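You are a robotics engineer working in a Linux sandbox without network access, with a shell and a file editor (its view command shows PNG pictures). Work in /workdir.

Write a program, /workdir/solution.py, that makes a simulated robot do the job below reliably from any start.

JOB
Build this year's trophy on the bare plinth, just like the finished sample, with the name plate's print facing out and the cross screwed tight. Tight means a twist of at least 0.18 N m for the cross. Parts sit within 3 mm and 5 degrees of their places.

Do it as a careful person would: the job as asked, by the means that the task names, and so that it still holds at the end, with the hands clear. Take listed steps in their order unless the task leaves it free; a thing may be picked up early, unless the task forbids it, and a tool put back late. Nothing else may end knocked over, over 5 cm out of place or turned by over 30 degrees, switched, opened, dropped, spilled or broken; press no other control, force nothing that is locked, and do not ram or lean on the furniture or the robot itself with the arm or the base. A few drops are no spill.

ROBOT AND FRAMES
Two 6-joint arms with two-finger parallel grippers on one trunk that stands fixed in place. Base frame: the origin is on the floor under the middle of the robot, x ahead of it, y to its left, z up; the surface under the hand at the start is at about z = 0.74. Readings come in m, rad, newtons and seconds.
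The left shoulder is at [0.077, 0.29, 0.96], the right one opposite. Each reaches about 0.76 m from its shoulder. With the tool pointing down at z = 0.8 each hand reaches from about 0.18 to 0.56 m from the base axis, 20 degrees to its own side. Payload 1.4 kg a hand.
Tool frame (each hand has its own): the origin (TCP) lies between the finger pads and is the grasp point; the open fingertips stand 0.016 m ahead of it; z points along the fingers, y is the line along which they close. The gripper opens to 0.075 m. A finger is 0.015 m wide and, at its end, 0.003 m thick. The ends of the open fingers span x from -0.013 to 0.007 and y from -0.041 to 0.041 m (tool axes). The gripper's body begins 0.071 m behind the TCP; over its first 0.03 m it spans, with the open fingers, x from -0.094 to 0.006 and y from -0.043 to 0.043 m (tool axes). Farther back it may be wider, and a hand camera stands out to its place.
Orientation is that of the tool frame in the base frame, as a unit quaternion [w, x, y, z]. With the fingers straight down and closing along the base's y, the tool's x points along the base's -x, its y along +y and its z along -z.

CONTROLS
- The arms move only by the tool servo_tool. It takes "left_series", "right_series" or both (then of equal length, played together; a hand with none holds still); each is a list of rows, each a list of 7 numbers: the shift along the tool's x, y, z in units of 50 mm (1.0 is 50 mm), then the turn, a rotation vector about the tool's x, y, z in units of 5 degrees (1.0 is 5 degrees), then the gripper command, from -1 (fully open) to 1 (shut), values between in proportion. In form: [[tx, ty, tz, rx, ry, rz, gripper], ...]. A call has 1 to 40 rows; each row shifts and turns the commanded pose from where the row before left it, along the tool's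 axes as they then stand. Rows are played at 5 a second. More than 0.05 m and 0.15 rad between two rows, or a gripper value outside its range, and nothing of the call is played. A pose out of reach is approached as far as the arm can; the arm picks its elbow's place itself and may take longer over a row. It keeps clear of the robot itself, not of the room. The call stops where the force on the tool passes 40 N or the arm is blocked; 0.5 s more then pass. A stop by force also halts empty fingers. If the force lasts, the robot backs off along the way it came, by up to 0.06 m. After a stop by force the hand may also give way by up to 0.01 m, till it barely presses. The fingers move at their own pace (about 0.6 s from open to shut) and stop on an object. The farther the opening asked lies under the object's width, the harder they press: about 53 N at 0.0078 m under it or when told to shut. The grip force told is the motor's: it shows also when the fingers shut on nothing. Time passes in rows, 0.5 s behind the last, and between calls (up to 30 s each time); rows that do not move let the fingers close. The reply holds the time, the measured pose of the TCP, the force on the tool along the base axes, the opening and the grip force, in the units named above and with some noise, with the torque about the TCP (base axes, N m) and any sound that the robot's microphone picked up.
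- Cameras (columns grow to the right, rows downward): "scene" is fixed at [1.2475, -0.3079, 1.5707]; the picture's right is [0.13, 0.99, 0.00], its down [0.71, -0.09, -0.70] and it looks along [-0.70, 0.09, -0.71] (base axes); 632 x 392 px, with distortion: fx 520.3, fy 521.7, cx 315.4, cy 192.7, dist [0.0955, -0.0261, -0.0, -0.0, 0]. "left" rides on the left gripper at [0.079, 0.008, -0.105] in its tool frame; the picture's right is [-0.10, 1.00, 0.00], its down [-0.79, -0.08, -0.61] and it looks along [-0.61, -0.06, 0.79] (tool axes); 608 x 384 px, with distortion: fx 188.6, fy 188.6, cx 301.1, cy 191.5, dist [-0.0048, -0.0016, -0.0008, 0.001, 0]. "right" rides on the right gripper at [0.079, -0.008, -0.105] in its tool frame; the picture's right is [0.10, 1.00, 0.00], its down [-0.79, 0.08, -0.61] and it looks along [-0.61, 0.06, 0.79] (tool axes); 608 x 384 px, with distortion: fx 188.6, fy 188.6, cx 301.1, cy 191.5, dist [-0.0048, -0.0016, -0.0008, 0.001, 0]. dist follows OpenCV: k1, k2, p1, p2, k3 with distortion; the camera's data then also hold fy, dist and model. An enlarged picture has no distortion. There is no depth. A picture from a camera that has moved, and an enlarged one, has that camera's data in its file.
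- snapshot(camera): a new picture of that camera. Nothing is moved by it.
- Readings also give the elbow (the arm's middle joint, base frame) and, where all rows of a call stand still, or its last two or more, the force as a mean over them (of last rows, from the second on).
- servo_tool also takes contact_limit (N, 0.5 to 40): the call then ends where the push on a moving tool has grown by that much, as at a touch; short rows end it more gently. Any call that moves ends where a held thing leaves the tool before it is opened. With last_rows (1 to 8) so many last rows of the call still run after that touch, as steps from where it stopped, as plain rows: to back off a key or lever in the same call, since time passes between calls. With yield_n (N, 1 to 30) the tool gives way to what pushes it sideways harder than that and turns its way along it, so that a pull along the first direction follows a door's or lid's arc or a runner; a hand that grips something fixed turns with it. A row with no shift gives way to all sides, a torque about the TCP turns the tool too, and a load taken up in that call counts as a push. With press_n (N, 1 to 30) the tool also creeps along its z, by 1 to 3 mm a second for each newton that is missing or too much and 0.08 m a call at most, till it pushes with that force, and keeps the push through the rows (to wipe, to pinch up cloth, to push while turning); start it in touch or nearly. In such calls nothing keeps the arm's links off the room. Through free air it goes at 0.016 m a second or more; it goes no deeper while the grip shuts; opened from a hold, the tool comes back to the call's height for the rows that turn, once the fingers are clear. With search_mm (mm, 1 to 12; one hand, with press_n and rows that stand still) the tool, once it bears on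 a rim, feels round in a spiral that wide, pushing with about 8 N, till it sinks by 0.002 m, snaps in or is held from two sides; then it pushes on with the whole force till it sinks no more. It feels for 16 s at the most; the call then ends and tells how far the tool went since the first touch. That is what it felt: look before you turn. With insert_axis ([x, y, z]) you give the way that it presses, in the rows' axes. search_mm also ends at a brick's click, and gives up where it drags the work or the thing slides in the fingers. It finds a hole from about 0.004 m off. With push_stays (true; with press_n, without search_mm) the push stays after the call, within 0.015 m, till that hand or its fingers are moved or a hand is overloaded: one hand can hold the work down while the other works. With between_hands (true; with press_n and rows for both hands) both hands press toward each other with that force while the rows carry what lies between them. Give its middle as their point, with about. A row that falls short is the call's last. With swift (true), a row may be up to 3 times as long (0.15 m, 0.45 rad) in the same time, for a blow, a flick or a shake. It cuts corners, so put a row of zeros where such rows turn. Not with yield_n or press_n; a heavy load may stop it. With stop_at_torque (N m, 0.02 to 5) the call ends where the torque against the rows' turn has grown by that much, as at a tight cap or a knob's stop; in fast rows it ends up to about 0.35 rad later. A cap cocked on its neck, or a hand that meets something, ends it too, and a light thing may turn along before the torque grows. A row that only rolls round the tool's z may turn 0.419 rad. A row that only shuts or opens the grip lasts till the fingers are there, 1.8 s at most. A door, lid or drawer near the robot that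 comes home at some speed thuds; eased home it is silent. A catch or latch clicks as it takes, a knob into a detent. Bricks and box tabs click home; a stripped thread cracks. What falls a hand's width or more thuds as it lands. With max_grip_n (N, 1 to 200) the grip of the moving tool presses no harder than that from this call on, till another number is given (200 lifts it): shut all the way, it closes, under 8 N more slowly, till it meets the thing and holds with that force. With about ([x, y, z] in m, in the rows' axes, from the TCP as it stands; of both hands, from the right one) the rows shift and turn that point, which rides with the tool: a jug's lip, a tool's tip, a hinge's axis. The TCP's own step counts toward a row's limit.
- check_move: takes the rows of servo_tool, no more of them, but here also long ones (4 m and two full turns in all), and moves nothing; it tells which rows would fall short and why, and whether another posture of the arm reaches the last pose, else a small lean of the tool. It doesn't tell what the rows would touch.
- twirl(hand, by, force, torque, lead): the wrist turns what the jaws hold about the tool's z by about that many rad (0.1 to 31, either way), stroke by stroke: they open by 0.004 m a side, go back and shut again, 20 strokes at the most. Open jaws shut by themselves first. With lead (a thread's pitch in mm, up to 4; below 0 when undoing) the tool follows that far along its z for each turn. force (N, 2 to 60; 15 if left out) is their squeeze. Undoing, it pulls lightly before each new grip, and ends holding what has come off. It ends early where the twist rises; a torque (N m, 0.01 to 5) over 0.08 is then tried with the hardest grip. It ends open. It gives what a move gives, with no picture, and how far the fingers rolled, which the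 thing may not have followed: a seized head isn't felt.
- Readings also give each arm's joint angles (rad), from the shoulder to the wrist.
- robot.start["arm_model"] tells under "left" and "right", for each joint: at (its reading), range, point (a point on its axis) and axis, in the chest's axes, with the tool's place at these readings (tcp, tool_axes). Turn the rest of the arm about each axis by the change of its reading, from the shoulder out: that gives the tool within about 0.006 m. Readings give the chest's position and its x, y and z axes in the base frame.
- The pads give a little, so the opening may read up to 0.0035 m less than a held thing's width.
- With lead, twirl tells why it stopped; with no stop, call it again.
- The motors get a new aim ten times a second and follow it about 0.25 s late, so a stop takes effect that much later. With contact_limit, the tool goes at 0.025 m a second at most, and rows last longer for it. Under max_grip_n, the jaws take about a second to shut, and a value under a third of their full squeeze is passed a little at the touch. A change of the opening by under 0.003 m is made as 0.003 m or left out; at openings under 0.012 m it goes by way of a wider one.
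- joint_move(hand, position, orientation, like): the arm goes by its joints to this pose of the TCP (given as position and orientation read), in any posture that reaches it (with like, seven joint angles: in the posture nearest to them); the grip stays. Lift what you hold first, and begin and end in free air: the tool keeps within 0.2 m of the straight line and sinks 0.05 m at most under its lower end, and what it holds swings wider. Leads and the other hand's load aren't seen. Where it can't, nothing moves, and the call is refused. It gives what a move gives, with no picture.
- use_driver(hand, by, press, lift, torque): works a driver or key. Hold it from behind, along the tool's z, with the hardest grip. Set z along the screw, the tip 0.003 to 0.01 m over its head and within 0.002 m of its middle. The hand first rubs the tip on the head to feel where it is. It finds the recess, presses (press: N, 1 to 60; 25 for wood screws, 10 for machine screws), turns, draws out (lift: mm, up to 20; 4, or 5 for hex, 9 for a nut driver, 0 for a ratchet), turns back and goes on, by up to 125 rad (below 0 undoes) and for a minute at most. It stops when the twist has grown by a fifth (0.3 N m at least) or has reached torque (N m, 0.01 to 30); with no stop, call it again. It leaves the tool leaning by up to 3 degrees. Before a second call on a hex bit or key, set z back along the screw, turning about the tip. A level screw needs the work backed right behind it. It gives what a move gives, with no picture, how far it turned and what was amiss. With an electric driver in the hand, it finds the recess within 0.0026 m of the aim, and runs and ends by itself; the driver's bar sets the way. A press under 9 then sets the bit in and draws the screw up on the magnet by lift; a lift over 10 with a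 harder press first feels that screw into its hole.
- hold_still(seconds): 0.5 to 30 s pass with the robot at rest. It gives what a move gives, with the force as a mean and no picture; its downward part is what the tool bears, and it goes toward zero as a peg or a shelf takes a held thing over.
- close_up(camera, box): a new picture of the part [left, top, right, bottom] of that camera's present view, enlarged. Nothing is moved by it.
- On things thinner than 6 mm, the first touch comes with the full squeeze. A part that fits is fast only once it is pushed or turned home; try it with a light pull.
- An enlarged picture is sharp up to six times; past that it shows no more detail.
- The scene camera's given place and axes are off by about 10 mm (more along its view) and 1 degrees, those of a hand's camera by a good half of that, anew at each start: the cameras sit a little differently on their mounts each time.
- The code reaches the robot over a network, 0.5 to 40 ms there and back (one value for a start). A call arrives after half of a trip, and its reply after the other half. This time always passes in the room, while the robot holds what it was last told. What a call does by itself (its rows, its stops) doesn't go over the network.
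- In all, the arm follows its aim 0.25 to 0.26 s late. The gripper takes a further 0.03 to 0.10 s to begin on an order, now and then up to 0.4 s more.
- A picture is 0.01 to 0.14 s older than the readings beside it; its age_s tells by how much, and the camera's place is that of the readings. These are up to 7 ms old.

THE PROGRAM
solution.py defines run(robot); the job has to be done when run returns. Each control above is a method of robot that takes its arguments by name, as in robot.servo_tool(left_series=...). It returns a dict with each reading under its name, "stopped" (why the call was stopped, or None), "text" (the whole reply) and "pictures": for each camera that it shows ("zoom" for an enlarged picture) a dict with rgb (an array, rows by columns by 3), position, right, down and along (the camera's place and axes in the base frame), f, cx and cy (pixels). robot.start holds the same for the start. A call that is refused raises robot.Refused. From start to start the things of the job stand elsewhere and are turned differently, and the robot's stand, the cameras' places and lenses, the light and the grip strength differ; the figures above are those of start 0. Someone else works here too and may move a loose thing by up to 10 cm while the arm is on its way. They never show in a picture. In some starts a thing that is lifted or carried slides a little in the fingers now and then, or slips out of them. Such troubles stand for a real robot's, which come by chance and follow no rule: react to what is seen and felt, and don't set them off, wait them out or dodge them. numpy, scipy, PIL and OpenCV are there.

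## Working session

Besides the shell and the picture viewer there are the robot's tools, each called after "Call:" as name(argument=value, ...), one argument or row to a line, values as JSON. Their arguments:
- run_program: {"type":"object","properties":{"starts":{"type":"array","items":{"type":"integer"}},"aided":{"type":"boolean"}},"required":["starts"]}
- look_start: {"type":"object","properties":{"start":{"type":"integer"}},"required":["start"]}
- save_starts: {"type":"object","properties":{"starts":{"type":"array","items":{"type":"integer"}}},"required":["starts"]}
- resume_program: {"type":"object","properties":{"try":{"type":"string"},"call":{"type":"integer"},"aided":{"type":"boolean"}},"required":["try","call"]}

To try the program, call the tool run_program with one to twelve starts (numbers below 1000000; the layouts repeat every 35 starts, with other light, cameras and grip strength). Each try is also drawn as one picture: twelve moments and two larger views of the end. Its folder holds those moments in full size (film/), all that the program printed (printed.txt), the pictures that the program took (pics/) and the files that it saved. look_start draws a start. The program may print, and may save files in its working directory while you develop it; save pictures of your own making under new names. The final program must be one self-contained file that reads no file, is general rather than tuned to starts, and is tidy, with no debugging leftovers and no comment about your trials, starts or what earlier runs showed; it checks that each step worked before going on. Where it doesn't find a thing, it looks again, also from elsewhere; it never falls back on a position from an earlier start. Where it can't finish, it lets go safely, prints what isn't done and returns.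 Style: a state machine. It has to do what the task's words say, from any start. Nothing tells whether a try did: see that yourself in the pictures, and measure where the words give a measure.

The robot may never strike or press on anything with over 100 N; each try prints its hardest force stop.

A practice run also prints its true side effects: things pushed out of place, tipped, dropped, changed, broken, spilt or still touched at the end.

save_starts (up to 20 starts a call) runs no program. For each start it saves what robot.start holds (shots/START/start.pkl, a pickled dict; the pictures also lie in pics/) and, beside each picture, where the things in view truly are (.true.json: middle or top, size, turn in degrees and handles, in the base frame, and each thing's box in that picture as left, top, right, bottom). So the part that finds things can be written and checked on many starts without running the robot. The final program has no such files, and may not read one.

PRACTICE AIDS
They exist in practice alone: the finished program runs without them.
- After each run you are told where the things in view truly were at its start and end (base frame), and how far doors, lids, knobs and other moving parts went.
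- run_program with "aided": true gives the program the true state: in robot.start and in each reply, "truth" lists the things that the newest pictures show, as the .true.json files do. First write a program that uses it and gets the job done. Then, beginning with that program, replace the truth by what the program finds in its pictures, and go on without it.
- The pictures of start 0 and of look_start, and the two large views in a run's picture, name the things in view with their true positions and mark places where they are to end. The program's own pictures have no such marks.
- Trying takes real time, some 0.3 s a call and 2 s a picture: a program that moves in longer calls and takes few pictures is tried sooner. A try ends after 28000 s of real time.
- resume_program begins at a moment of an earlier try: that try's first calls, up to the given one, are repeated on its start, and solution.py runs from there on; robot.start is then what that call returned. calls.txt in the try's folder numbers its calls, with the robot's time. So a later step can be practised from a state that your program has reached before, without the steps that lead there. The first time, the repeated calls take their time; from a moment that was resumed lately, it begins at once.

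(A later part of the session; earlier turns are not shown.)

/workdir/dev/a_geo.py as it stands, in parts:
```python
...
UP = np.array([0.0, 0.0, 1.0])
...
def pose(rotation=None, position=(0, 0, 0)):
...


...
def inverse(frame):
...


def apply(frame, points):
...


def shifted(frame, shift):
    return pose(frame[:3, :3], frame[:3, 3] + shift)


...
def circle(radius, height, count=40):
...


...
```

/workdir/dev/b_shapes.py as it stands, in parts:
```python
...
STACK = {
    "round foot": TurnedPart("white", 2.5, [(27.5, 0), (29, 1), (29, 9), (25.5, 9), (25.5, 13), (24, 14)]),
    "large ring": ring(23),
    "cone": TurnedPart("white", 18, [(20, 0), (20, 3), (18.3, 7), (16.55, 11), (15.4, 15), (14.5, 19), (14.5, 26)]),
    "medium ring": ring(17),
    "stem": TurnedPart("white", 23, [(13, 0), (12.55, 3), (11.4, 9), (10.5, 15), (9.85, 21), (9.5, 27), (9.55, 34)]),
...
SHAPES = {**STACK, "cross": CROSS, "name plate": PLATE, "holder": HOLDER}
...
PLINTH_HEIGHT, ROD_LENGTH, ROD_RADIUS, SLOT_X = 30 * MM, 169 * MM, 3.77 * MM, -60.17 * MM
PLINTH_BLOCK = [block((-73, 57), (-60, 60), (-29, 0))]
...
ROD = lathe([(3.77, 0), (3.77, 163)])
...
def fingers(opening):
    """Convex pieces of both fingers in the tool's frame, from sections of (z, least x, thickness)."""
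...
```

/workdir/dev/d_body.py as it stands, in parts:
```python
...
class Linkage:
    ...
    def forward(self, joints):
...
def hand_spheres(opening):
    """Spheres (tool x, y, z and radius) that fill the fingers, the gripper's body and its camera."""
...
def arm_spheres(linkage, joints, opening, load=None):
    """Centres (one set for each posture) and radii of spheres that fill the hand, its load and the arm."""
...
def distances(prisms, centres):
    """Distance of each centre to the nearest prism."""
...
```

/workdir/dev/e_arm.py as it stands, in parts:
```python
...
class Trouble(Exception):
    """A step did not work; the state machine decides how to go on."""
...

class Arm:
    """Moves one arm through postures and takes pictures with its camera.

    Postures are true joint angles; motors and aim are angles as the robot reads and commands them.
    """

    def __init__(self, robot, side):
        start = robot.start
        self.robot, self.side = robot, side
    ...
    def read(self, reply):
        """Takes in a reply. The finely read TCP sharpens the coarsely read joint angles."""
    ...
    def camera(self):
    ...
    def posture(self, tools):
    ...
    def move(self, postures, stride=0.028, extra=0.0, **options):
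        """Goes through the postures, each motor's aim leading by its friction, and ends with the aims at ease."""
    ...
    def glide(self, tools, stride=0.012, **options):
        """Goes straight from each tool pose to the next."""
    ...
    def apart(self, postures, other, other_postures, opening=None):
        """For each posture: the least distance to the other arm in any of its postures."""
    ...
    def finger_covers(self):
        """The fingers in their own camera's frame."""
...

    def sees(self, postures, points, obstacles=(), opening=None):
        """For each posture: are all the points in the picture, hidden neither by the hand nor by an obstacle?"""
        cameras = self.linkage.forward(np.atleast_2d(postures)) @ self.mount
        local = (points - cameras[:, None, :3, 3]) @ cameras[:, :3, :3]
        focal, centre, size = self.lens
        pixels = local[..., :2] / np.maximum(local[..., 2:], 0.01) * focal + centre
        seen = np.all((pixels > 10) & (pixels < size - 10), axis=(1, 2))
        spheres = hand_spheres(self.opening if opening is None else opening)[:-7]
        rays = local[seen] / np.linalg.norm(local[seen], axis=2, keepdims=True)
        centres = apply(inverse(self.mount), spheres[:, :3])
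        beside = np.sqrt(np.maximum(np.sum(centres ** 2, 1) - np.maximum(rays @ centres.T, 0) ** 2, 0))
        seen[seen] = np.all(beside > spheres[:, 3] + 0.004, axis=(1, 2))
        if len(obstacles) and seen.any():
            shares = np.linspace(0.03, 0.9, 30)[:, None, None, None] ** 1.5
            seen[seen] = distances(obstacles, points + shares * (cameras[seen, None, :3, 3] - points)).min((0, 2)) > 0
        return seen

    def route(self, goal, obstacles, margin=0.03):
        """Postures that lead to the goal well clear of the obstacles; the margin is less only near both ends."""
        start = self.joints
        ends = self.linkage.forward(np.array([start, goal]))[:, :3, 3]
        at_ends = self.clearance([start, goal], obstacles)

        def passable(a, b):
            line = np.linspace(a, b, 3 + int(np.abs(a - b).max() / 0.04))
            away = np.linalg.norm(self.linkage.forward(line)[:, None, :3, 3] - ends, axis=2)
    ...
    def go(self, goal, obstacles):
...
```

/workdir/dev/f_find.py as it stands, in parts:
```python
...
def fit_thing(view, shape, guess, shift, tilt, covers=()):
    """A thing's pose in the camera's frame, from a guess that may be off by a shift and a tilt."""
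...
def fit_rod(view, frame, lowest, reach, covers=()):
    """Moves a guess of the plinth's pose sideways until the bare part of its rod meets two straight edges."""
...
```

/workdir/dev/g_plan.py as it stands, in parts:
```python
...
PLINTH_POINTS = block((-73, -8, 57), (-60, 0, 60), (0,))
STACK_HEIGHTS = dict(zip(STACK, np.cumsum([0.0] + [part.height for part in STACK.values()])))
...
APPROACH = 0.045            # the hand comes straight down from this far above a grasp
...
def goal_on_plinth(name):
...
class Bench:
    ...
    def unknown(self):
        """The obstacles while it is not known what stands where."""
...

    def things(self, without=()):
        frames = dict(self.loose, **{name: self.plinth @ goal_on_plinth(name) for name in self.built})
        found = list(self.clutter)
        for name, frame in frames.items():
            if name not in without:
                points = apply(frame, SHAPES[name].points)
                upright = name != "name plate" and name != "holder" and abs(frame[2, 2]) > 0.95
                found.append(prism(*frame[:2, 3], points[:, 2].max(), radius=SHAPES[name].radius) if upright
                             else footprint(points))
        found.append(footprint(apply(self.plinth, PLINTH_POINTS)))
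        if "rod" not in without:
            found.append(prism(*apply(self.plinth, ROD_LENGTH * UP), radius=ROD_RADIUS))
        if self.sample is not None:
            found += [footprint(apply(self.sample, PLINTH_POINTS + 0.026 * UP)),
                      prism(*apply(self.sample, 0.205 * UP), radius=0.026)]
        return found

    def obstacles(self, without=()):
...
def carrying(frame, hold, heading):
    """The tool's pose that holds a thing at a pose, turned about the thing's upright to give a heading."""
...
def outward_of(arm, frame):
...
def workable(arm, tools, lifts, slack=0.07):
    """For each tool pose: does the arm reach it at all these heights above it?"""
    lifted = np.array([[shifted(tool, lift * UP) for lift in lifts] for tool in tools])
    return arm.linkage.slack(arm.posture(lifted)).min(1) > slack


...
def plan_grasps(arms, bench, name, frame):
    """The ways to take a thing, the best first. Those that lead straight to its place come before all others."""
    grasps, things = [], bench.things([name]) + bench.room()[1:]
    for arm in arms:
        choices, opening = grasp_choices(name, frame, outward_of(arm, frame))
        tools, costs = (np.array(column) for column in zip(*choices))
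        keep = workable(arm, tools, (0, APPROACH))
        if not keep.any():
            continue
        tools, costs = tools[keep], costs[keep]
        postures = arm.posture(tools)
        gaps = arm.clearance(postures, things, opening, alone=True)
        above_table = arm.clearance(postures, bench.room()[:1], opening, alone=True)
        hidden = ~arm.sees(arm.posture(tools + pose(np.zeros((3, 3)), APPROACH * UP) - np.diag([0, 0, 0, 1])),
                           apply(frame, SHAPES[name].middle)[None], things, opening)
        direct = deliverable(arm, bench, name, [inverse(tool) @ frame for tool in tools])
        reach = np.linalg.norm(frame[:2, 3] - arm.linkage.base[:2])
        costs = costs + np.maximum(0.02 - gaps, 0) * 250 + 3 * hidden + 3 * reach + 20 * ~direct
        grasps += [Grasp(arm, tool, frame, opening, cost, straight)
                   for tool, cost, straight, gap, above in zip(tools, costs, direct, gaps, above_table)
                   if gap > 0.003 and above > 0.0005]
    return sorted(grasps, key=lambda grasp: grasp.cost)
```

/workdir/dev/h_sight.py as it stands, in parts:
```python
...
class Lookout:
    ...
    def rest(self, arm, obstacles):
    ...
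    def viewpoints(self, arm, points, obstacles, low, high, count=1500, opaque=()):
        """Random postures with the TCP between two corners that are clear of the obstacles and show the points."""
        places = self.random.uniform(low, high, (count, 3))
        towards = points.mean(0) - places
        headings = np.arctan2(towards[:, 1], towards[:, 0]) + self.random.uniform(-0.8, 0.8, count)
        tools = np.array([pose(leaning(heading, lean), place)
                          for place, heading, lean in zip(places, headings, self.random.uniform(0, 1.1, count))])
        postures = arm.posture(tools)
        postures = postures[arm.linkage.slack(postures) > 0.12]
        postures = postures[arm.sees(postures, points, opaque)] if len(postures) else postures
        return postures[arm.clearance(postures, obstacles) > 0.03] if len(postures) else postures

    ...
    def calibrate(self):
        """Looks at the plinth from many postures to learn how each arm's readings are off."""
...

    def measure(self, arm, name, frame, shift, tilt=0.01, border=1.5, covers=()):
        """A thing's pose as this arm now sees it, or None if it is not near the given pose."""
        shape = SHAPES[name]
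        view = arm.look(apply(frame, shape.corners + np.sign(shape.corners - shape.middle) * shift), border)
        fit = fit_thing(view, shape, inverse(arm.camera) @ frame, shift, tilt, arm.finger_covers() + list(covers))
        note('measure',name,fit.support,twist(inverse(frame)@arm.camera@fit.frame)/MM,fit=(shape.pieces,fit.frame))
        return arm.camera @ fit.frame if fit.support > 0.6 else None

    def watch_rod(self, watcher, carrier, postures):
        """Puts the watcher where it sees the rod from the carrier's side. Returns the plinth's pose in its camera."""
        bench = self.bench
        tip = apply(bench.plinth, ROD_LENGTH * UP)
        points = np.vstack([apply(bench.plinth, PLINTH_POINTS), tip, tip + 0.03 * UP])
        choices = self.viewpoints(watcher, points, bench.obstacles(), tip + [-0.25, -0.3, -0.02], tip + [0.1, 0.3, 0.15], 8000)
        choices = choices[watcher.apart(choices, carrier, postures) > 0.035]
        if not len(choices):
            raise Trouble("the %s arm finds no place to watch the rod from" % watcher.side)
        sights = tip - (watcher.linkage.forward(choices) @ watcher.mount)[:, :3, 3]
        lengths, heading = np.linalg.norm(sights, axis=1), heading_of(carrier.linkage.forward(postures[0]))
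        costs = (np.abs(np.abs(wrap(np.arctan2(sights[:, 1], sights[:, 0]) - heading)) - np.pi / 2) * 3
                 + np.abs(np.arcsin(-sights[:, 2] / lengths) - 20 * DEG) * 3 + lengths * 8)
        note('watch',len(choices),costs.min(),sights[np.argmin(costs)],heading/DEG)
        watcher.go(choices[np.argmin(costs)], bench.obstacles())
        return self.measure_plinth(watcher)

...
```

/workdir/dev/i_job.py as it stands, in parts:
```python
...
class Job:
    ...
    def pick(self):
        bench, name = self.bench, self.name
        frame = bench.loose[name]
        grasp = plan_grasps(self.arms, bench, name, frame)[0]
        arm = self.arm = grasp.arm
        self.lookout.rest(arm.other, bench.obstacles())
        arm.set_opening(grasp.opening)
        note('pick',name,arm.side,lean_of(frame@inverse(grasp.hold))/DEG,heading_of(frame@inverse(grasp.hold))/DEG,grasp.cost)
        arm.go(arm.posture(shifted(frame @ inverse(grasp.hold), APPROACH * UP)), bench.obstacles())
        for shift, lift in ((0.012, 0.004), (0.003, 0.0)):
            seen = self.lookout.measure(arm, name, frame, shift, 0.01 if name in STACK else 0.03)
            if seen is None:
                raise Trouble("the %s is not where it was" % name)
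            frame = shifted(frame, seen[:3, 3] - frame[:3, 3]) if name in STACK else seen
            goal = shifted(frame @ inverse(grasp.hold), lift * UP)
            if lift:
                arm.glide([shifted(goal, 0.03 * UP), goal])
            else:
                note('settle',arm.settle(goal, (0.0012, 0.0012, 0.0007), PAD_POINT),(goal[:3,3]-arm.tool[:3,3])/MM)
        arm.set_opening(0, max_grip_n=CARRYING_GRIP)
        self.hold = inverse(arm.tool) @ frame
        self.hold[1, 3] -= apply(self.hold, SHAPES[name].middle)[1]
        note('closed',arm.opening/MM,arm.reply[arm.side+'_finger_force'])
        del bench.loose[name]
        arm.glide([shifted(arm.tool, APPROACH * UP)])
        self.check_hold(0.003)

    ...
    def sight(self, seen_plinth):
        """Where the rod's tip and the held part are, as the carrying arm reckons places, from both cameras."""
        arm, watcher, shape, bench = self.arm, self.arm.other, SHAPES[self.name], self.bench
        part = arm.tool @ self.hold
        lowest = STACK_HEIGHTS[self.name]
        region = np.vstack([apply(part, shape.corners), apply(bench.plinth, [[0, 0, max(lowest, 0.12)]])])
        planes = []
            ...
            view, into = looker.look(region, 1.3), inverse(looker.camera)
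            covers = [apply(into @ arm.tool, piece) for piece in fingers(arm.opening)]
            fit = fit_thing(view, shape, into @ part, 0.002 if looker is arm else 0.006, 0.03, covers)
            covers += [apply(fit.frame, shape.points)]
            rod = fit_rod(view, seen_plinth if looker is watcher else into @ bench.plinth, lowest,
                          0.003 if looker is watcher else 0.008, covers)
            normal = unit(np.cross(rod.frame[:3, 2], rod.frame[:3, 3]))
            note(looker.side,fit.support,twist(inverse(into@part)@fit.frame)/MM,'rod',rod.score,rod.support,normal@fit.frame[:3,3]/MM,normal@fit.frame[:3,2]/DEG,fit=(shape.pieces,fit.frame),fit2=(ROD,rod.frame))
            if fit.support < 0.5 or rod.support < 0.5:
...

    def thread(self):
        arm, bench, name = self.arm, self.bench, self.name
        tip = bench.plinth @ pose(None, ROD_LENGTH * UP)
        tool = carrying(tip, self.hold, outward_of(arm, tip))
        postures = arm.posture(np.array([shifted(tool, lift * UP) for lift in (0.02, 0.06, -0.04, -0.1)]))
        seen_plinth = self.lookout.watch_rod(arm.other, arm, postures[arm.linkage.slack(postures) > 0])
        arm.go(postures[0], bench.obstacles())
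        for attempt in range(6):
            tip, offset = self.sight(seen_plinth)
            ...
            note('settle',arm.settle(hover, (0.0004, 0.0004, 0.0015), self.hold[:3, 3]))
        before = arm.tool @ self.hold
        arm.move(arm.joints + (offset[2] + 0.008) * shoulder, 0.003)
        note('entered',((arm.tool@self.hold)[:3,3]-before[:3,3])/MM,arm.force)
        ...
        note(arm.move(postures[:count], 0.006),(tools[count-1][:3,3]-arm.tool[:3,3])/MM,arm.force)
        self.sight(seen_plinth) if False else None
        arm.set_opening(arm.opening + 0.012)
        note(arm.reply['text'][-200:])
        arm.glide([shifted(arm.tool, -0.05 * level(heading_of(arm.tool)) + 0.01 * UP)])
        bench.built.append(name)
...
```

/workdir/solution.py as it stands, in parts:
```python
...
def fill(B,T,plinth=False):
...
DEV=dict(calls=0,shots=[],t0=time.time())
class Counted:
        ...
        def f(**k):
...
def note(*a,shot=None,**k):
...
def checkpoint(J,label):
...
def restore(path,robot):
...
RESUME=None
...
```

View /workdir/v/a.png

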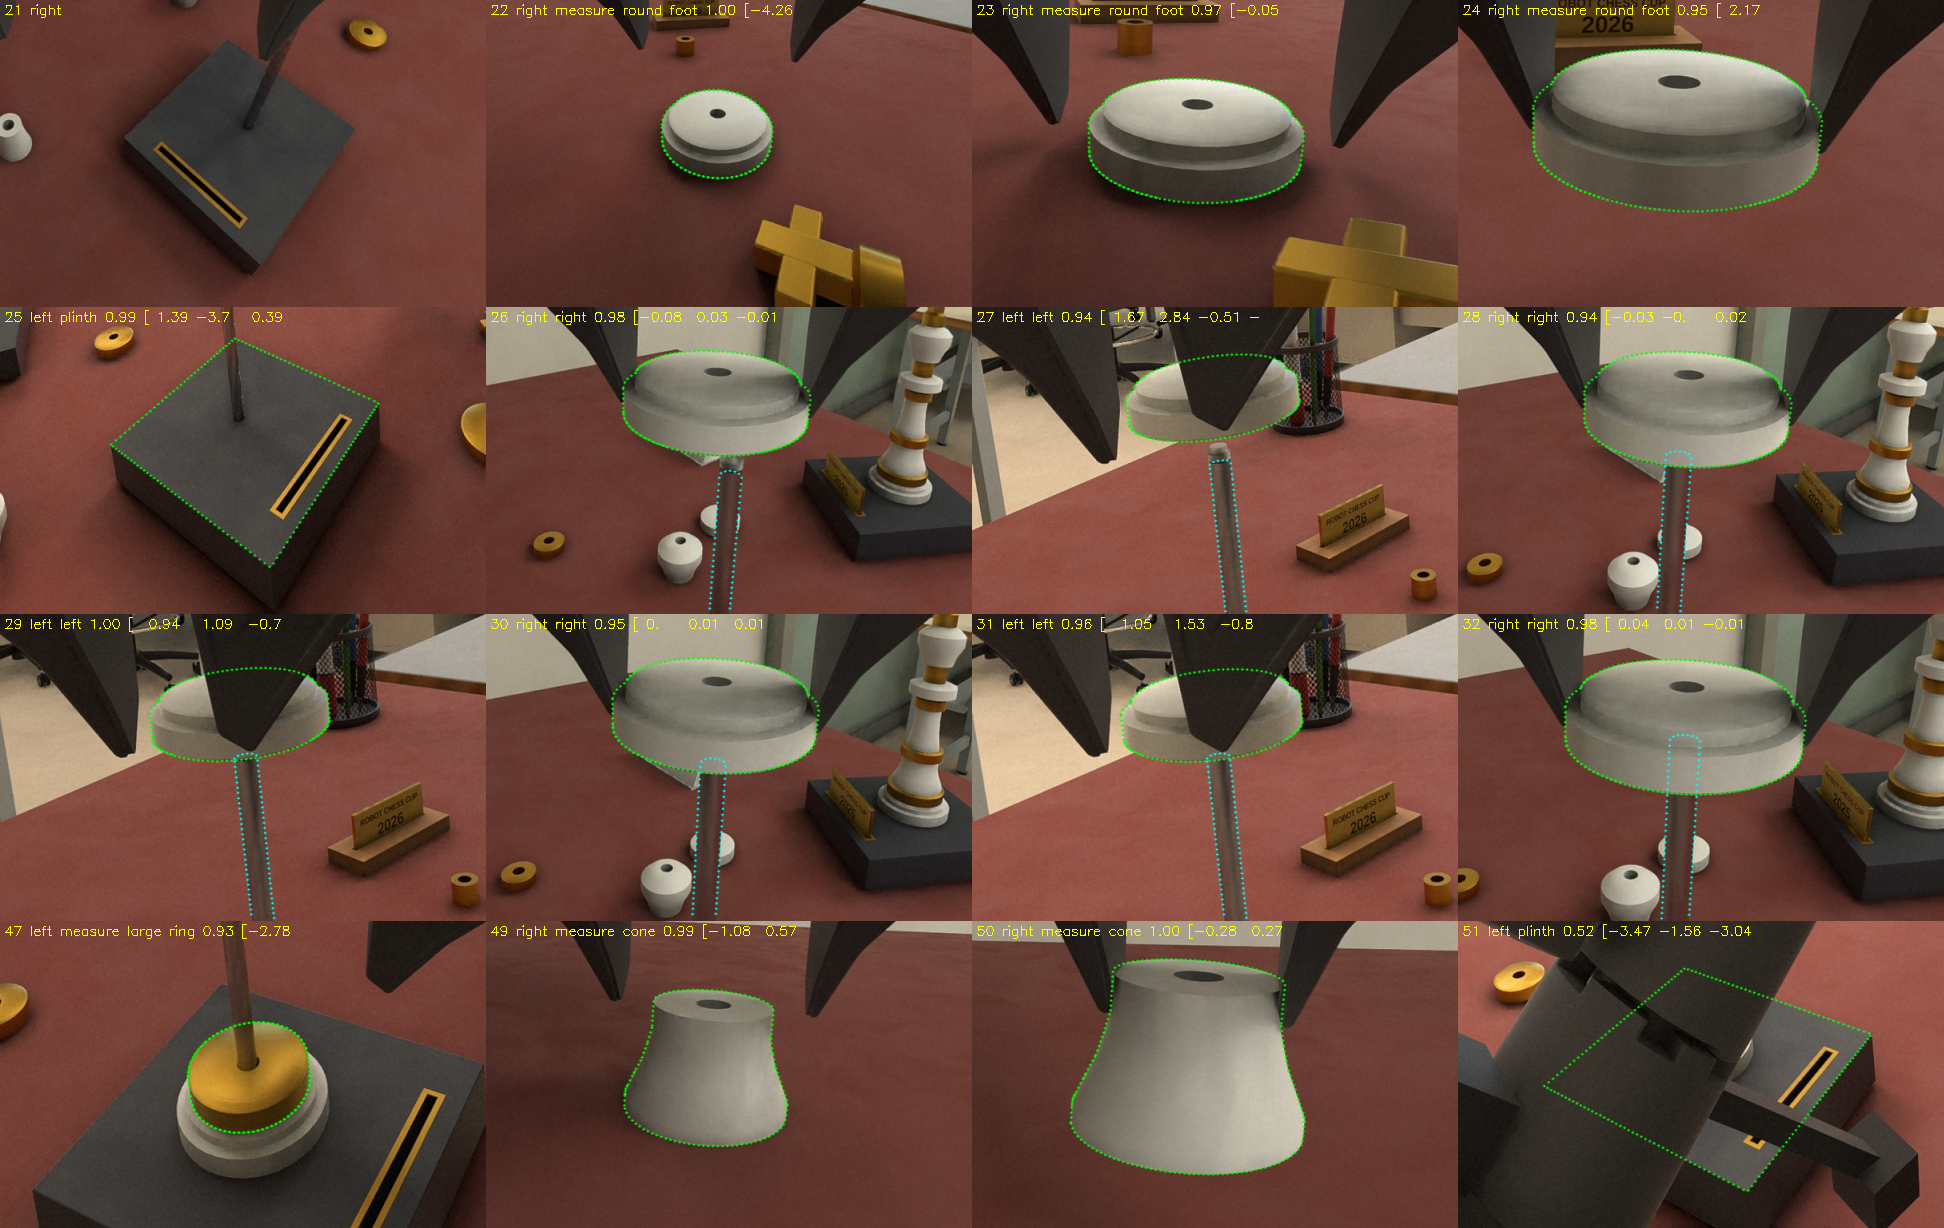

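```bash
cd /workdir; python3 - <<'E'
s=open('/workdir/dev/e_arm.py').read()
old=s[s.index("    def sees"):s.index("    def route")]
new='''    def sees(self, postures, points, obstacles=(), opening=None, alone=False):
        """For each posture: are all the points in the picture, hidden by no hand, arm or obstacle?"""
        cameras = self.linkage.forward(np.atleast_2d(postures)) @ self.mount
        local = (points - cameras[:, None, :3, 3]) @ cameras[:, :3, :3]
        focal, centre, size = self.lens
        pixels = local[..., :2] / np.maximum(local[..., 2:], 0.01) * focal + centre
        seen = np.all((pixels > 10) & (pixels < size - 10), axis=(1, 2))
        spheres = hand_spheres(self.opening if opening is None else opening)[:-7]
        seen[seen] = unhidden(np.zeros(3), local[seen], apply(inverse(self.mount), spheres[:, :3]), spheres[:, 3])
        if not alone:
            centres, radii = arm_spheres(self.other.linkage, self.other.joints, self.other.opening)
            seen[seen] = unhidden(cameras[seen, None, :3, 3], points, centres[0, radii > 0.01], radii[radii > 0.01])
        if len(obstacles) and seen.any():
            shares = np.linspace(0.03, 0.9, 30)[:, None, None, None] ** 1.5
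            seen[seen] = distances(obstacles, points + shares * (cameras[seen, None, :3, 3] - points)).min((0, 2)) > 0
        return seen

'''
s=s.replace(old,new)
s=s.replace('''class Arm:''','''def unhidden(eyes, points, centres, radii):
    """For each eye: do its sight lines to all the points pass clear of the spheres?"""
    lines, towards = (points - eyes)[..., None, :], centres - np.asarray(eyes)[..., None, :]
    shares = np.clip(np.sum(lines * towards, -1) / np.sum(lines * lines, -1), 0, 1)
    return np.all(np.linalg.norm(towards - shares[..., None] * lines, axis=-1) > radii + 0.004, axis=(-2, -1))


class Arm:''')
open('/workdir/dev/e_arm.py','w').write(s)
s=open('/workdir/dev/g_plan.py').read()
s=s.replace("[None], things, opening)","[None], things, opening, alone=True)")
open('/workdir/dev/g_plan.py','w').write(s)
s=open('/workdir/dev/i_job.py').read()
s=s.replace("        seen_plinth = self.lookout.watch_rod(","        arm.go(arm.posture(shifted(tool, 0.04 * UP)), bench.obstacles())\n        seen_plinth = self.lookout.watch_rod(")
s=s.replace("        arm.go(postures[0], bench.obstacles())\n","        arm.glide([shifted(tool, 0.012 * UP)])\n")
s=s.replace("        note(arm.reply['text'][-200:])\n","").replace("        self.sight(seen_plinth) if False else None\n","")
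open('/workdir/dev/i_job.py','w').write(s)
s=open('/workdir/dev/h_sight.py').read()
s=s.replace("tip, tip + 0.03 * UP])","tip - 0.02 * UP, tip + 0.015 * UP])")
open('/workdir/dev/h_sight.py','w').write(s)
E
cat > dev/e10.py <<'E'
def main(robot):
    steps=[(k,n) for n in STACK for k in('pick','thread')]
    if RESUME:
        J=restore(RESUME,robot);label=RESUME.split('/')[-1][8:-4].replace('_',' ');steps=steps[[k+' '+n for k,n in steps].index(label):]
    else:
        J=Job(robot);J.lookout.calibrate();B=J.bench
        for A in J.arms: J.lookout.rest(A,B.unknown());robot.snapshot(camera=A.side)
        fill(B,DEV['T'])
    for k,n in steps:
        J.name=n;checkpoint(J,k+' '+n);getattr(J,k)()
    checkpoint(J,'pick cross')
E
cat > mk.sh <<'E'
#!/bin/bash
# usage: [R=checkpoint] mk.sh file...   (dev files after the library)
cd /workdir/dev && cat a_geo.py b_shapes.py c_view.py d_body.py e_arm.py f_find.py g_plan.py h_sight.py i_job.py $(for f in "$@"; do echo $f.py; done) > ../solution.py && echo "RESUME='$R'" >> ../solution.py && python3 -m py_compile ../solution.py && rm -rf ../__pycache__
E
ls runs/016_start1/; R=/workdir/runs/016_start1/ck_0257_thread_cone.pkl ./mk.sh x_truth x_dev e10
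```

```text
calls.txt
ck_0072_pick_round_foot.pkl
ck_0093_thread_round_foot.pkl
ck_0136_pick_large_ring.pkl
ck_0157_thread_large_ring.pkl
ck_0220_pick_cone.pkl
ck_0257_thread_cone.pkl
film
film.png
pics
printed.txt
shots.pkl
solution.py
```

Call:
resume_program(
  try="016_start1",
  call=257,
  aided=true,
)

```text
start 1: the program ran to its end; ended at 553 s after 264 calls; force stops 0; side effects: none; picture: runs/017_start1/film.png
truly, at the start (base frame, m): round foot middle [0.336, -0.229, 0.747], turned 10.0 degrees; large ring middle [0.239, -0.11, 0.745], turned -56.0 degrees; cone middle [0.274, 0.227, 0.753], turned 137.0 degrees; medium ring middle [0.553, -0.033, 0.745], turned 83.0 degrees; stem middle [0.251, 0.115, 0.757], turned 72.0 degrees; small ring middle [0.399, 0.208, 0.745], turned -176.0 degrees; collar middle [0.532, 0.142, 0.747], turned 3.0 degrees; neck middle [0.449, -0.253, 0.747], turned -14.0 degrees; crown middle [0.468, 0.121, 0.756], turned 98.0 degrees; name plate middle [0.534, -0.293, 0.76], turned -98.0 degrees; cross middle [0.262, -0.228, 0.748], turned 128.0 degrees; bare plinth middle [0.37, -0.01, 0.84], turned -90.0 degrees; plate holder middle [0.534, -0.293, 0.746], turned -98.0 degrees; sample sign middle [0.603, 0.28, 0.76], turned -90.0 degrees; finished trophy middle [0.676, 0.052, 0.857], turned -122.0 degrees
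truly, at the end (base frame, m): round foot middle [0.378, -0.011, 0.777], turned 79.0 degrees; large ring middle [0.378, -0.01, 0.789], turned -137.0 degrees; cone middle [0.378, -0.01, 0.807], turned 111.0 degrees; medium ring middle [0.377, -0.01, 0.825], turned 81.0 degrees; stem middle [0.378, -0.01, 0.847], turned 116.0 degrees; small ring middle [0.378, -0.01, 0.869], turned 156.0 degrees; collar middle [0.532, 0.142, 0.747], turned 3.0 degrees; neck middle [0.449, -0.253, 0.747], turned -14.0 degrees; crown middle [0.468, 0.121, 0.756], turned 98.0 degrees; name plate middle [0.534, -0.293, 0.76], turned -98.0 degrees; cross middle [0.262, -0.228, 0.748], turned 128.0 degrees; sample sign middle [0.603, 0.28, 0.76], turned -90.0 degrees; finished trophy middle [0.676, 0.052, 0.857], turned -122.0 degrees; bare plinth middle [0.37, -0.01, 0.84], turned -90.0 degrees; plate holder middle [0.534, -0.293, 0.746], turned -98.0 degrees
.27 -0.51
442[30] sight [-0.25  0.14] 4.67 tilt [-0.37 -1.07]
442[30] miss [ 0.39 -0.26 -0.68]
444[30] entered [-0.29  0.44 -9.99] [ 0.9 -0.9  0.4]
445[31] left 1.00 [ 0.03 -0.02  0.01  0.68 -0.02  1.74] rod 0.98864794 1.00 -0.15 -1.02
446[32] right 0.90 [-3.31  0.27  1.03 15.71  1.08 -0.79] rod 0.9410196 1.00 0.73 -1.66
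446[32] sight [-0.6   0.44] -5.91 tilt [ 0.39 -1.94]
446[32] lower to -107.91 of -107.91
448[32] None [0.62 0.62 1.28] [ 0.2 -0.6  0.2]
452[33] measure stem 0.91 [-0.34 -0.42  0.28 -0.9  -0.05 -0.12]
455[33] pick small ring left 45.00 -15.62 1.17
458[34] measure small ring 0.98 [ 2.66  1.22 -2.43 -0.87 -3.19 -0.18]
461[35] measure small ring 0.97 [-0.64  0.53 -0.5   2.18 -6.06 -0.32]
481[35] settle 10 [ 0.09 -0.32  0.39]
482[35] closed 23.00 32.30
485[36] measure small ring 0.95 [-0.52  0.21 -0.68  2.73 -4.52  4.03]
487[36] watch 382 2.62 [ 0.19  0.22 -0.1 ] -44.26
490[37] plinth 1.00 [ 0.05 -1.17  0.02 -1.34 11.18 -0.45]
493[38] left 0.96 [-0.39  0.02  0.05  0.3   3.05 -1.09] rod 0.9968245 0.98 -2.59 -0.49
494[39] right 0.95 [ 0.71 -2.7   0.7  -1.72 16.23  0.25] rod 0.91095954 0.91 2.40 -1.40
494[39] sight [-3.37 -0.19] 10.35 tilt [ 0.64 -1.39]
494[39] miss [ 3.51  0.07 -6.35]
500[39] settle 3
501[40] left 0.96 [ 0.02 -0.05  0.   -4.26  1.56 -0.71] rod 1.0 0.95 0.08 -0.55
502[41] right 0.95 [ 1.75  0.95  0.04 -3.79 -0.43  0.07] rod 0.8984233 0.93 -0.01 1.38
502[41] sight [0.06 0.05] 4.29 tilt [-1.31  0.61]
502[41] miss [ 0.09 -0.18 -0.29]
504[41] entered [ -0.18   0.23 -11.67] [ 0.8 -0.1  0.5]
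505[42] left 0.91 [ 0.09  0.03  0.02  1.24 -4.76 -0.08] rod 1.0 0.97 0.03 -0.69
506[43] right 0.95 [ 1.39  0.19 -0.26  0.23 -4.62 -0.28] rod 0.9262103 0.94 0.44 0.30
506[43] sight [-0.28  0.34] -7.84 tilt [-0.67 -0.3 ]
506[43] lower to -73.84 of -73.84
508[43] None [1.02 0.7  0.63] [ 0.6  0.2 -0.4]
512[44] measure small ring 0.88 [-0.74 -0.12  1.07  3.51 -2.62  0.2 ]
515[44] pick collar left 45.00 11.21 2.14
518[45] measure collar 0.92 [ 0.74 -0.18 -2.16  3.84 -3.61  0.54]
521[46] measure collar 0.35 [-0.27 -0.29 -0.35 -0.13 -5.8   0.92]
Traceback (most recent call last):
  File "solution.py", line 1346, in run
    try: main(robot)
         ~~~~^^^^^^^
  File "solution.py", line 1358, in main
    J.name=n;checkpoint(J,k+' '+n);getattr(J,k)()
                                   ~~~~~~~~~~~~^^
  File "solution.py", line 1204, in pick
    raise Trouble("the %s is not where it was" % name)
<run_path>.Trouble: the collar is not where it was
real time 489
```

```bash
cd /workdir; grep -E "sight|entered|settle|closed" runs/017_start1/printed.txt | cut -c1-90 | head -50; python3 sh.py 017 6:7 18:19 29:30 40:41 44:46
```

```text
266[2] sight [-2.41 -0.19] 9.37 tilt [0.23 0.77]
290[2] settle -1
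292[4] sight [ 0.4  -0.63] 3.44 tilt [-0.27  1.65]
306[4] settle 7
308[6] sight [0.23 0.27] 3.95 tilt [-0.03  1.06]
310[6] entered [ -0.35  -0.31 -11.29] [-0.9  0.1 -0.7]
312[8] sight [-0.23 -0.16] -8.12 tilt [1.07 2.19]
337[11] settle 5 [ 1.15 -0.5   0.09]
338[11] closed 31.60 32.20
350[15] sight [-5.35 -1.22] 6.46 tilt [0.87 1.22]
360[15] settle 5
362[17] sight [ 0.64 -0.05] 4.49 tilt [0.   1.26]
364[17] entered [ -0.59  -0.53 -12.09] [ 0.8  0.  -0.2]
366[19] sight [ 0.08 -0.47] -7.93 tilt [1.29 2.5 ]
387[22] settle 3 [-0.72 -0.26  0.19]
388[22] closed 20.00 26.80
400[26] sight [-2.02  0.1 ] 13.28 tilt [ 0.19 -0.86]
424[26] settle -1
426[28] sight [ 1.37 -1.24] 6.35 tilt [-0.57 -0.88]
440[28] settle 7
442[30] sight [-0.25  0.14] 4.67 tilt [-0.37 -1.07]
444[30] entered [-0.29  0.44 -9.99] [ 0.9 -0.9  0.4]
446[32] sight [-0.6   0.44] -5.91 tilt [ 0.39 -1.94]
481[35] settle 10 [ 0.09 -0.32  0.39]
482[35] closed 23.00 32.30
494[39] sight [-3.37 -0.19] 10.35 tilt [ 0.64 -1.39]
500[39] settle 3
502[41] sight [0.06 0.05] 4.29 tilt [-1.31  0.61]
504[41] entered [ -0.18   0.23 -11.67] [ 0.8 -0.1  0.5]
506[43] sight [-0.28  0.34] -7.84 tilt [-0.67 -0.3 ]
```

View /workdir/v/a.png

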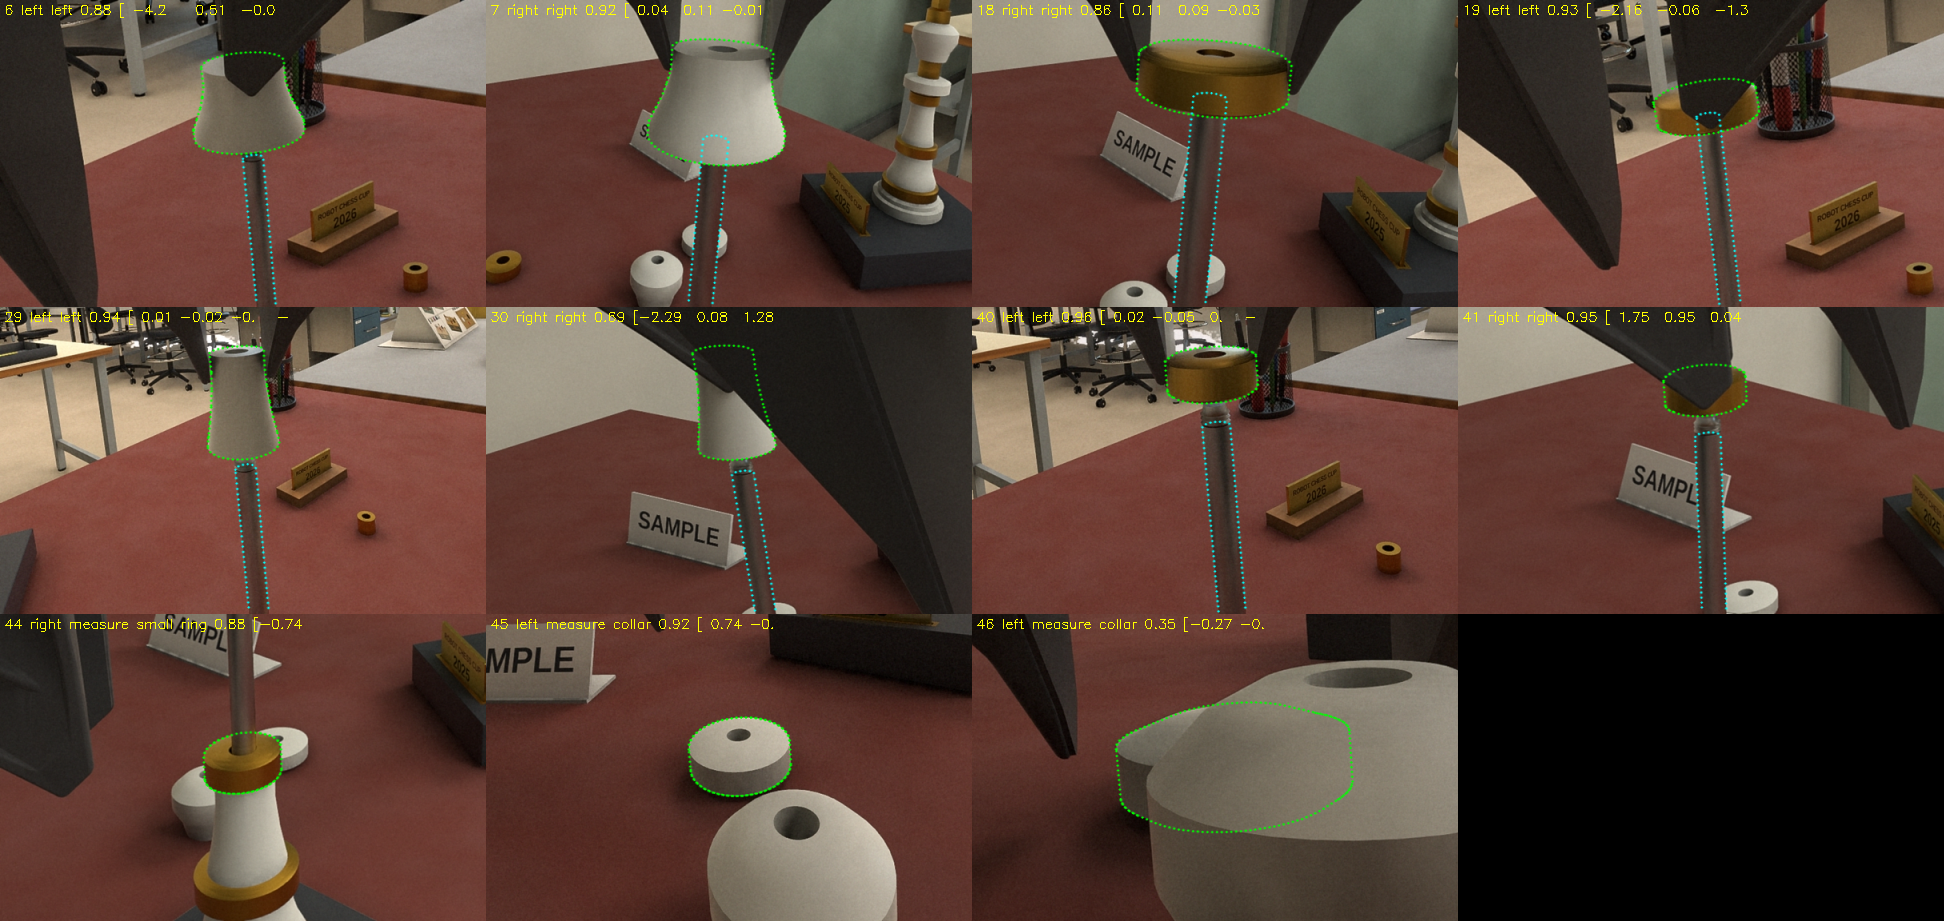

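```bash
cd /workdir; python3 - <<'E'
s=open('/workdir/dev/g_plan.py').read()
old=s[s.index("        hidden = ~arm.sees"):s.index("        direct = deliverable")]
new='''        marks = apply(frame, SHAPES[name].middle + 0.5 * (SHAPES[name].corners - SHAPES[name].middle))
        hidden = sum(~arm.sees(arm.posture(shifted(tools, lift * UP)), marks, things, opening, alone=True) * weight
                     for lift, weight in ((APPROACH, 4), (0.004, 2)))
'''
s=s.replace(old,new).replace("3 * hidden","hidden")
s=s.replace('''    def things(self, without=()):
        frames = dict(self.loose, **{name: self.plinth @ goal_on_plinth(name) for name in self.built})
        found = list(self.clutter)
        for name, frame in frames.items():
''','''    def frames(self):
        return dict(self.loose, **{name: self.plinth @ goal_on_plinth(name) for name in self.built})

    def covers(self, camera, name, place):
        """The other things that stand between a camera and a place, in the camera's frame."""
        solids = [apply(frame, SHAPES[other].points) for other, frame in self.frames().items()
                  if other != name and (other in self.loose or name not in STACK)]
        if name not in self.built:
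            solids.append(apply(self.plinth, PLINTH_BLOCK[0]))
        solids = [apply(inverse(camera), points) for points in solids]
        return [points for points in solids if points[:, 2].min() > 0.005
                and np.linalg.norm(points.mean(0)) < np.linalg.norm(place - camera[:3, 3])]

    def things(self, without=()):
        found = list(self.clutter)
        for name, frame in self.frames().items():
''')
s=s.replace("lifted = np.array([[shifted(tool, lift * UP) for lift in lifts] for tool in tools])","lifted = np.stack([shifted(np.array(tools), lift * UP) for lift in lifts], 1)")
open('/workdir/dev/g_plan.py','w').write(s)
s=open('/workdir/dev/a_geo.py').read()
s=s.replace("    return pose(frame[:3, :3], frame[:3, 3] + shift)","    moved = np.array(frame, float)\n    moved[..., :3, 3] += shift\n    return moved")
open('/workdir/dev/a_geo.py','w').write(s)
s=open('/workdir/dev/h_sight.py').read()
s=s.replace("arm.finger_covers() + list(covers))","\n                        arm.finger_covers() + self.bench.covers(arm.camera, name, frame[:3, 3]))").replace(", border=1.5, covers=()):",", border=1.5):")
s=s.replace("points = np.vstack([apply(bench.plinth, PLINTH_POINTS), tip - 0.02 * UP, tip + 0.015 * UP])\n        choices = self.viewpoints(watcher, points, bench.obstacles(), tip + [-0.25, -0.3, -0.02], tip + [0.1, 0.3, 0.15], 8000)\n",
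"points = np.vstack([apply(bench.plinth, PLINTH_POINTS), tip - 0.02 * UP, tip + circle(0.025, 0.02, 6)])\n        choices = self.viewpoints(watcher, points, bench.obstacles(), tip + [-0.25, -0.3, -0.02], tip + [0.1, 0.3, 0.15], 8000)\n")
s=s.replace("postures = postures[arm.sees(postures, points, opaque)]","postures = postures[arm.sees(postures, points, opaque, alone=True)]")
s=s.replace("        choices = choices[watcher.apart(choices, carrier, postures) > 0.035]\n","        choices = choices[(watcher.apart(choices, carrier, postures) > 0.035) & watcher.sees(choices, points[:-6])]\n")
open('/workdir/dev/h_sight.py','w').write(s)
s=open('/workdir/dev/i_job.py').read()
s=s.replace("        lowest = STACK_HEIGHTS[self.name]\n","        lowest = STACK_HEIGHTS.get(self.name, STACK_HEIGHTS['crown'])\n")
s=s.replace("for piece in fingers(arm.opening)]\n","for piece in fingers(arm.opening)] + looker.finger_covers()\n")
s=s.replace('''            rod = fit_rod(view, seen_plinth if looker is watcher else into @ bench.plinth, lowest,
                          0.003 if looker is watcher else 0.008, covers)
''','''            plinth, doubt = (seen_plinth, 0.003) if looker is watcher else (into @ bench.plinth, 0.008)
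            if self.name in STACK:
                rod = fit_rod(view, plinth, lowest, doubt, covers)
            else:
                rod = fit_thing(view, STACK["crown"], plinth @ goal_on_plinth("crown"), doubt, 0.005, covers)
''').replace("rod.score,","").replace("fit2=(ROD,rod.frame)","fit2=(ROD if self.name in STACK else STACK['crown'].pieces,rod.frame)")
s=s.replace('''            if seen is None:
                raise Trouble("the %s is not where it was" % name)
            frame =''','''            if seen is None and lift:
                raise Trouble("the %s is not where it was" % name)
            seen = frame if seen is None else seen
            frame =''')
s=s.replace('''    def thread(self):
        arm, bench, name = self.arm, self.bench, self.name
        tip = bench.plinth @ pose(None, ROD_LENGTH * UP)
        tool = carrying(tip, self.hold, outward_of(arm, tip))
''','''    def align(self, aside):
        arm, bench, name = self.arm, self.bench, self.name
        tip = bench.plinth @ pose(None, ROD_LENGTH * UP)
        tool = carrying(tip, self.hold, outward_of(arm, tip) + aside)
''').replace('''        before = arm.tool @ self.hold
        arm.move(arm.joints + (offset''','''        return seen_plinth, offset, shoulder

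    def thread(self):
        arm, bench, name = self.arm, self.bench, self.name
        seen_plinth, offset, shoulder = self.align(0.0)
        before = arm.tool @ self.hold
        arm.move(arm.joints + (offset''')
open('/workdir/dev/i_job.py','w').write(s)
E
cat > dev/e10.py <<'E'
def main(robot):
    steps=[(k,n) for n in STACK for k in('pick','thread')]+[('pick','cross')]
    if RESUME:
        J=restore(RESUME,robot);label=RESUME.split('/')[-1][8:-4].replace('_',' ');steps=steps[[k+' '+n for k,n in steps].index(label):]
    else:
        J=Job(robot);J.lookout.calibrate();B=J.bench
        for A in J.arms: J.lookout.rest(A,B.unknown());robot.snapshot(camera=A.side)
        fill(B,DEV['T'])
    for k,n in steps:
        J.name=n;checkpoint(J,k+' '+n);getattr(J,k)()
    checkpoint(J,'align cross')
    J.aligned=J.align(.5)
    checkpoint(J,'start cross')
E
ls runs/017_start1/; R=/workdir/runs/017_start1/ck_0512_pick_collar.pkl ./mk.sh x_truth x_dev e10; tail -2 runs/017_start1/calls.txt
```

```text
calls.txt
ck_0257_thread_cone.pkl
ck_0318_pick_medium_ring.pkl
ck_0341_thread_medium_ring.pkl
ck_0372_pick_stem.pkl
ck_0391_thread_stem.pkl
ck_0452_pick_small_ring.pkl
ck_0485_thread_small_ring.pkl
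ck_0512_pick_collar.pkl
film
film.png
pics
printed.txt
shots.pkl
solution.py
520 553.0 s servo_tool
521 553.0 s close_up
```

Call:
resume_program(
  try="017_start1",
  call=512,
  aided=true,
)

```text
start 1: the program ran to its end; ended at 824 s after 301 calls; force stops 0; side effects: cup cross is still touched; picture: runs/018_start1/film.png
truly, at the start (base frame, m): round foot middle [0.336, -0.229, 0.747], turned 10.0 degrees; large ring middle [0.239, -0.11, 0.745], turned -56.0 degrees; cone middle [0.274, 0.227, 0.753], turned 137.0 degrees; medium ring middle [0.553, -0.033, 0.745], turned 83.0 degrees; stem middle [0.251, 0.115, 0.757], turned 72.0 degrees; small ring middle [0.399, 0.208, 0.745], turned -176.0 degrees; collar middle [0.532, 0.142, 0.747], turned 3.0 degrees; neck middle [0.449, -0.253, 0.747], turned -14.0 degrees; crown middle [0.468, 0.121, 0.756], turned 98.0 degrees; name plate middle [0.534, -0.293, 0.76], turned -98.0 degrees; cross middle [0.262, -0.228, 0.748], turned 128.0 degrees; bare plinth middle [0.37, -0.01, 0.84], turned -90.0 degrees; plate holder middle [0.534, -0.293, 0.746], turned -98.0 degrees; sample sign middle [0.603, 0.28, 0.76], turned -90.0 degrees; finished trophy middle [0.676, 0.052, 0.857], turned -122.0 degrees
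truly, at the end (base frame, m): round foot middle [0.377, -0.011, 0.777], turned 79.0 degrees; large ring middle [0.377, -0.01, 0.789], turned -137.0 degrees; cone middle [0.377, -0.01, 0.807], turned 111.0 degrees; medium ring middle [0.377, -0.01, 0.825], turned 81.0 degrees; stem middle [0.377, -0.01, 0.847], turned 120.0 degrees; small ring middle [0.378, -0.011, 0.869], turned 156.0 degrees; collar middle [0.377, -0.011, 0.88], turned -36.0 degrees; neck middle [0.377, -0.01, 0.894], turned 22.0 degrees; crown middle [0.378, -0.01, 0.917], turned 77.0 degrees; name plate middle [0.534, -0.293, 0.76], turned -98.0 degrees; cross middle [0.378, -0.01, 0.965], turned 161.0 degrees; bare plinth middle [0.37, -0.01, 0.84], turned -90.0 degrees; finished trophy middle [0.676, 0.052, 0.857], turned -122.0 degrees; plate holder middle [0.534, -0.293, 0.746], turned -98.0 degrees; sample sign middle [0.603, 0.28, 0.76], turned -90.0 degrees
.49  9.48 -2.17]
707[30] left 0.91 [-0.15 -0.   -0.02  3.3   1.87  1.56] rod 0.88 -4.01 -0.35
708[31] right 0.92 [-0.56 -1.79  1.34 11.27 12.24  0.08] rod 0.89 -0.11 -0.81
708[31] sight [-2.79 -2.88] 11.93 tilt [ 0.32 -0.83]
708[31] miss [ 2.94  2.76 -7.93]
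724[31] settle 8
725[32] left 0.88 [ 0.03  0.02  0.01 -2.05  1.78  2.18] rod 0.84 -0.77 -0.46
726[33] right 0.92 [-0.96 -3.21  2.75 13.    8.44 -1.27] rod 0.86 -0.27 -0.05
726[33] sight [-0.37 -0.74] 4.60 tilt [-0.29 -0.36]
726[33] miss [ 0.51  0.61 -0.6 ]
748[33] settle 11
749[34] left 0.87 [ 0.01  0.01 -0.02  1.85  0.08  1.7 ] rod 0.88 0.59 -0.23
750[35] right 0.93 [-0.33 -2.47  2.98 12.48  6.57 -0.93] rod 0.91 -0.34 -0.32
750[35] sight [0.65 0.17] 4.14 tilt [ 0.05 -0.4 ]
750[35] miss [-0.5  -0.29 -0.14]
752[35] entered [ -0.3    0.02 -14.32] [-1.8  2.8 -1.9]
753[36] left 0.87 [ 0.01  0.01  0.02 -1.57 -1.3   0.57] rod 0.90 0.15 -1.16
754[37] right 0.95 [-0.78 -2.51  2.04 14.86 11.92  5.42] rod 0.94 -0.11 -2.84
754[37] sight [0.18 0.03] -11.22 tilt [ 1.12 -2.89]
754[37] lower to -35.22 of -35.22
756[37] None [ 0.55  2.16 -0.24] [-2.   2.  -0.8]
760[38] measure crown 0.88 [-1.29 -2.33  1.34  3.89 -3.05 -0.45]
763[38] pick cross right -6.00 38.00 0.60
766[39] measure cross 0.96 [ 4.78  0.5  -3.89  3.33 -1.15  9.7 ]
769[40] measure cross 0.92 [-0.7   0.31 -0.18 -0.36 -1.17 -0.77]
775[40] settle 3 [-0.06  0.    0.05]
776[40] closed 29.10 25.60
779[41] measure cross 0.91 [  0.17  -1.1    0.37   4.13  -2.31 -16.28]
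781[41] watch 292 2.88 [ 0.27 -0.12 -0.12] 70.26
784[42] plinth 1.00 [ 0.93 -3.29 -0.56 -5.83  0.33 -0.98]
787[43] right 0.99 [-0.05 -0.43  0.11 -8.42 -0.92 11.5 ] rod 0.51 3.74 -0.89
788[44] left 0.93 [ 1.96  2.61 -0.37  6.56  6.82 -1.  ] rod 0.89 -1.80 0.36
788[44] sight [-4.03 -0.21] 7.74 tilt [ 0.93 -0.02]
788[44] miss [ 4.27  0.23 -3.7 ]
812[44] settle -1
813[45] right 1.00 [ -0.14  -0.34  -0.13 -13.56   5.31   2.27] rod 0.42 -0.93 0.47
Traceback (most recent call last):
  File "solution.py", line 1371, in run
    try: main(robot)
         ~~~~^^^^^^^
  File "solution.py", line 1385, in main
    J.aligned=J.align(.5)
              ~~~~~~~^^^^
  File "solution.py", line 1285, in align
    tip, offset = self.sight(seen_plinth)
                  ~~~~~~~~~~^^^^^^^^^^^^^
  File "solution.py", line 1264, in sight
    raise Trouble("the %s or the rod was not found in the %s picture" % (self.name, looker.side))
<run_path>.Trouble: the cross or the rod was not found in the right picture
real time 534
```

```bash
cd /workdir; python3 sh.py 018 20:21 34:35 39:45
```

```text
(no output)
```

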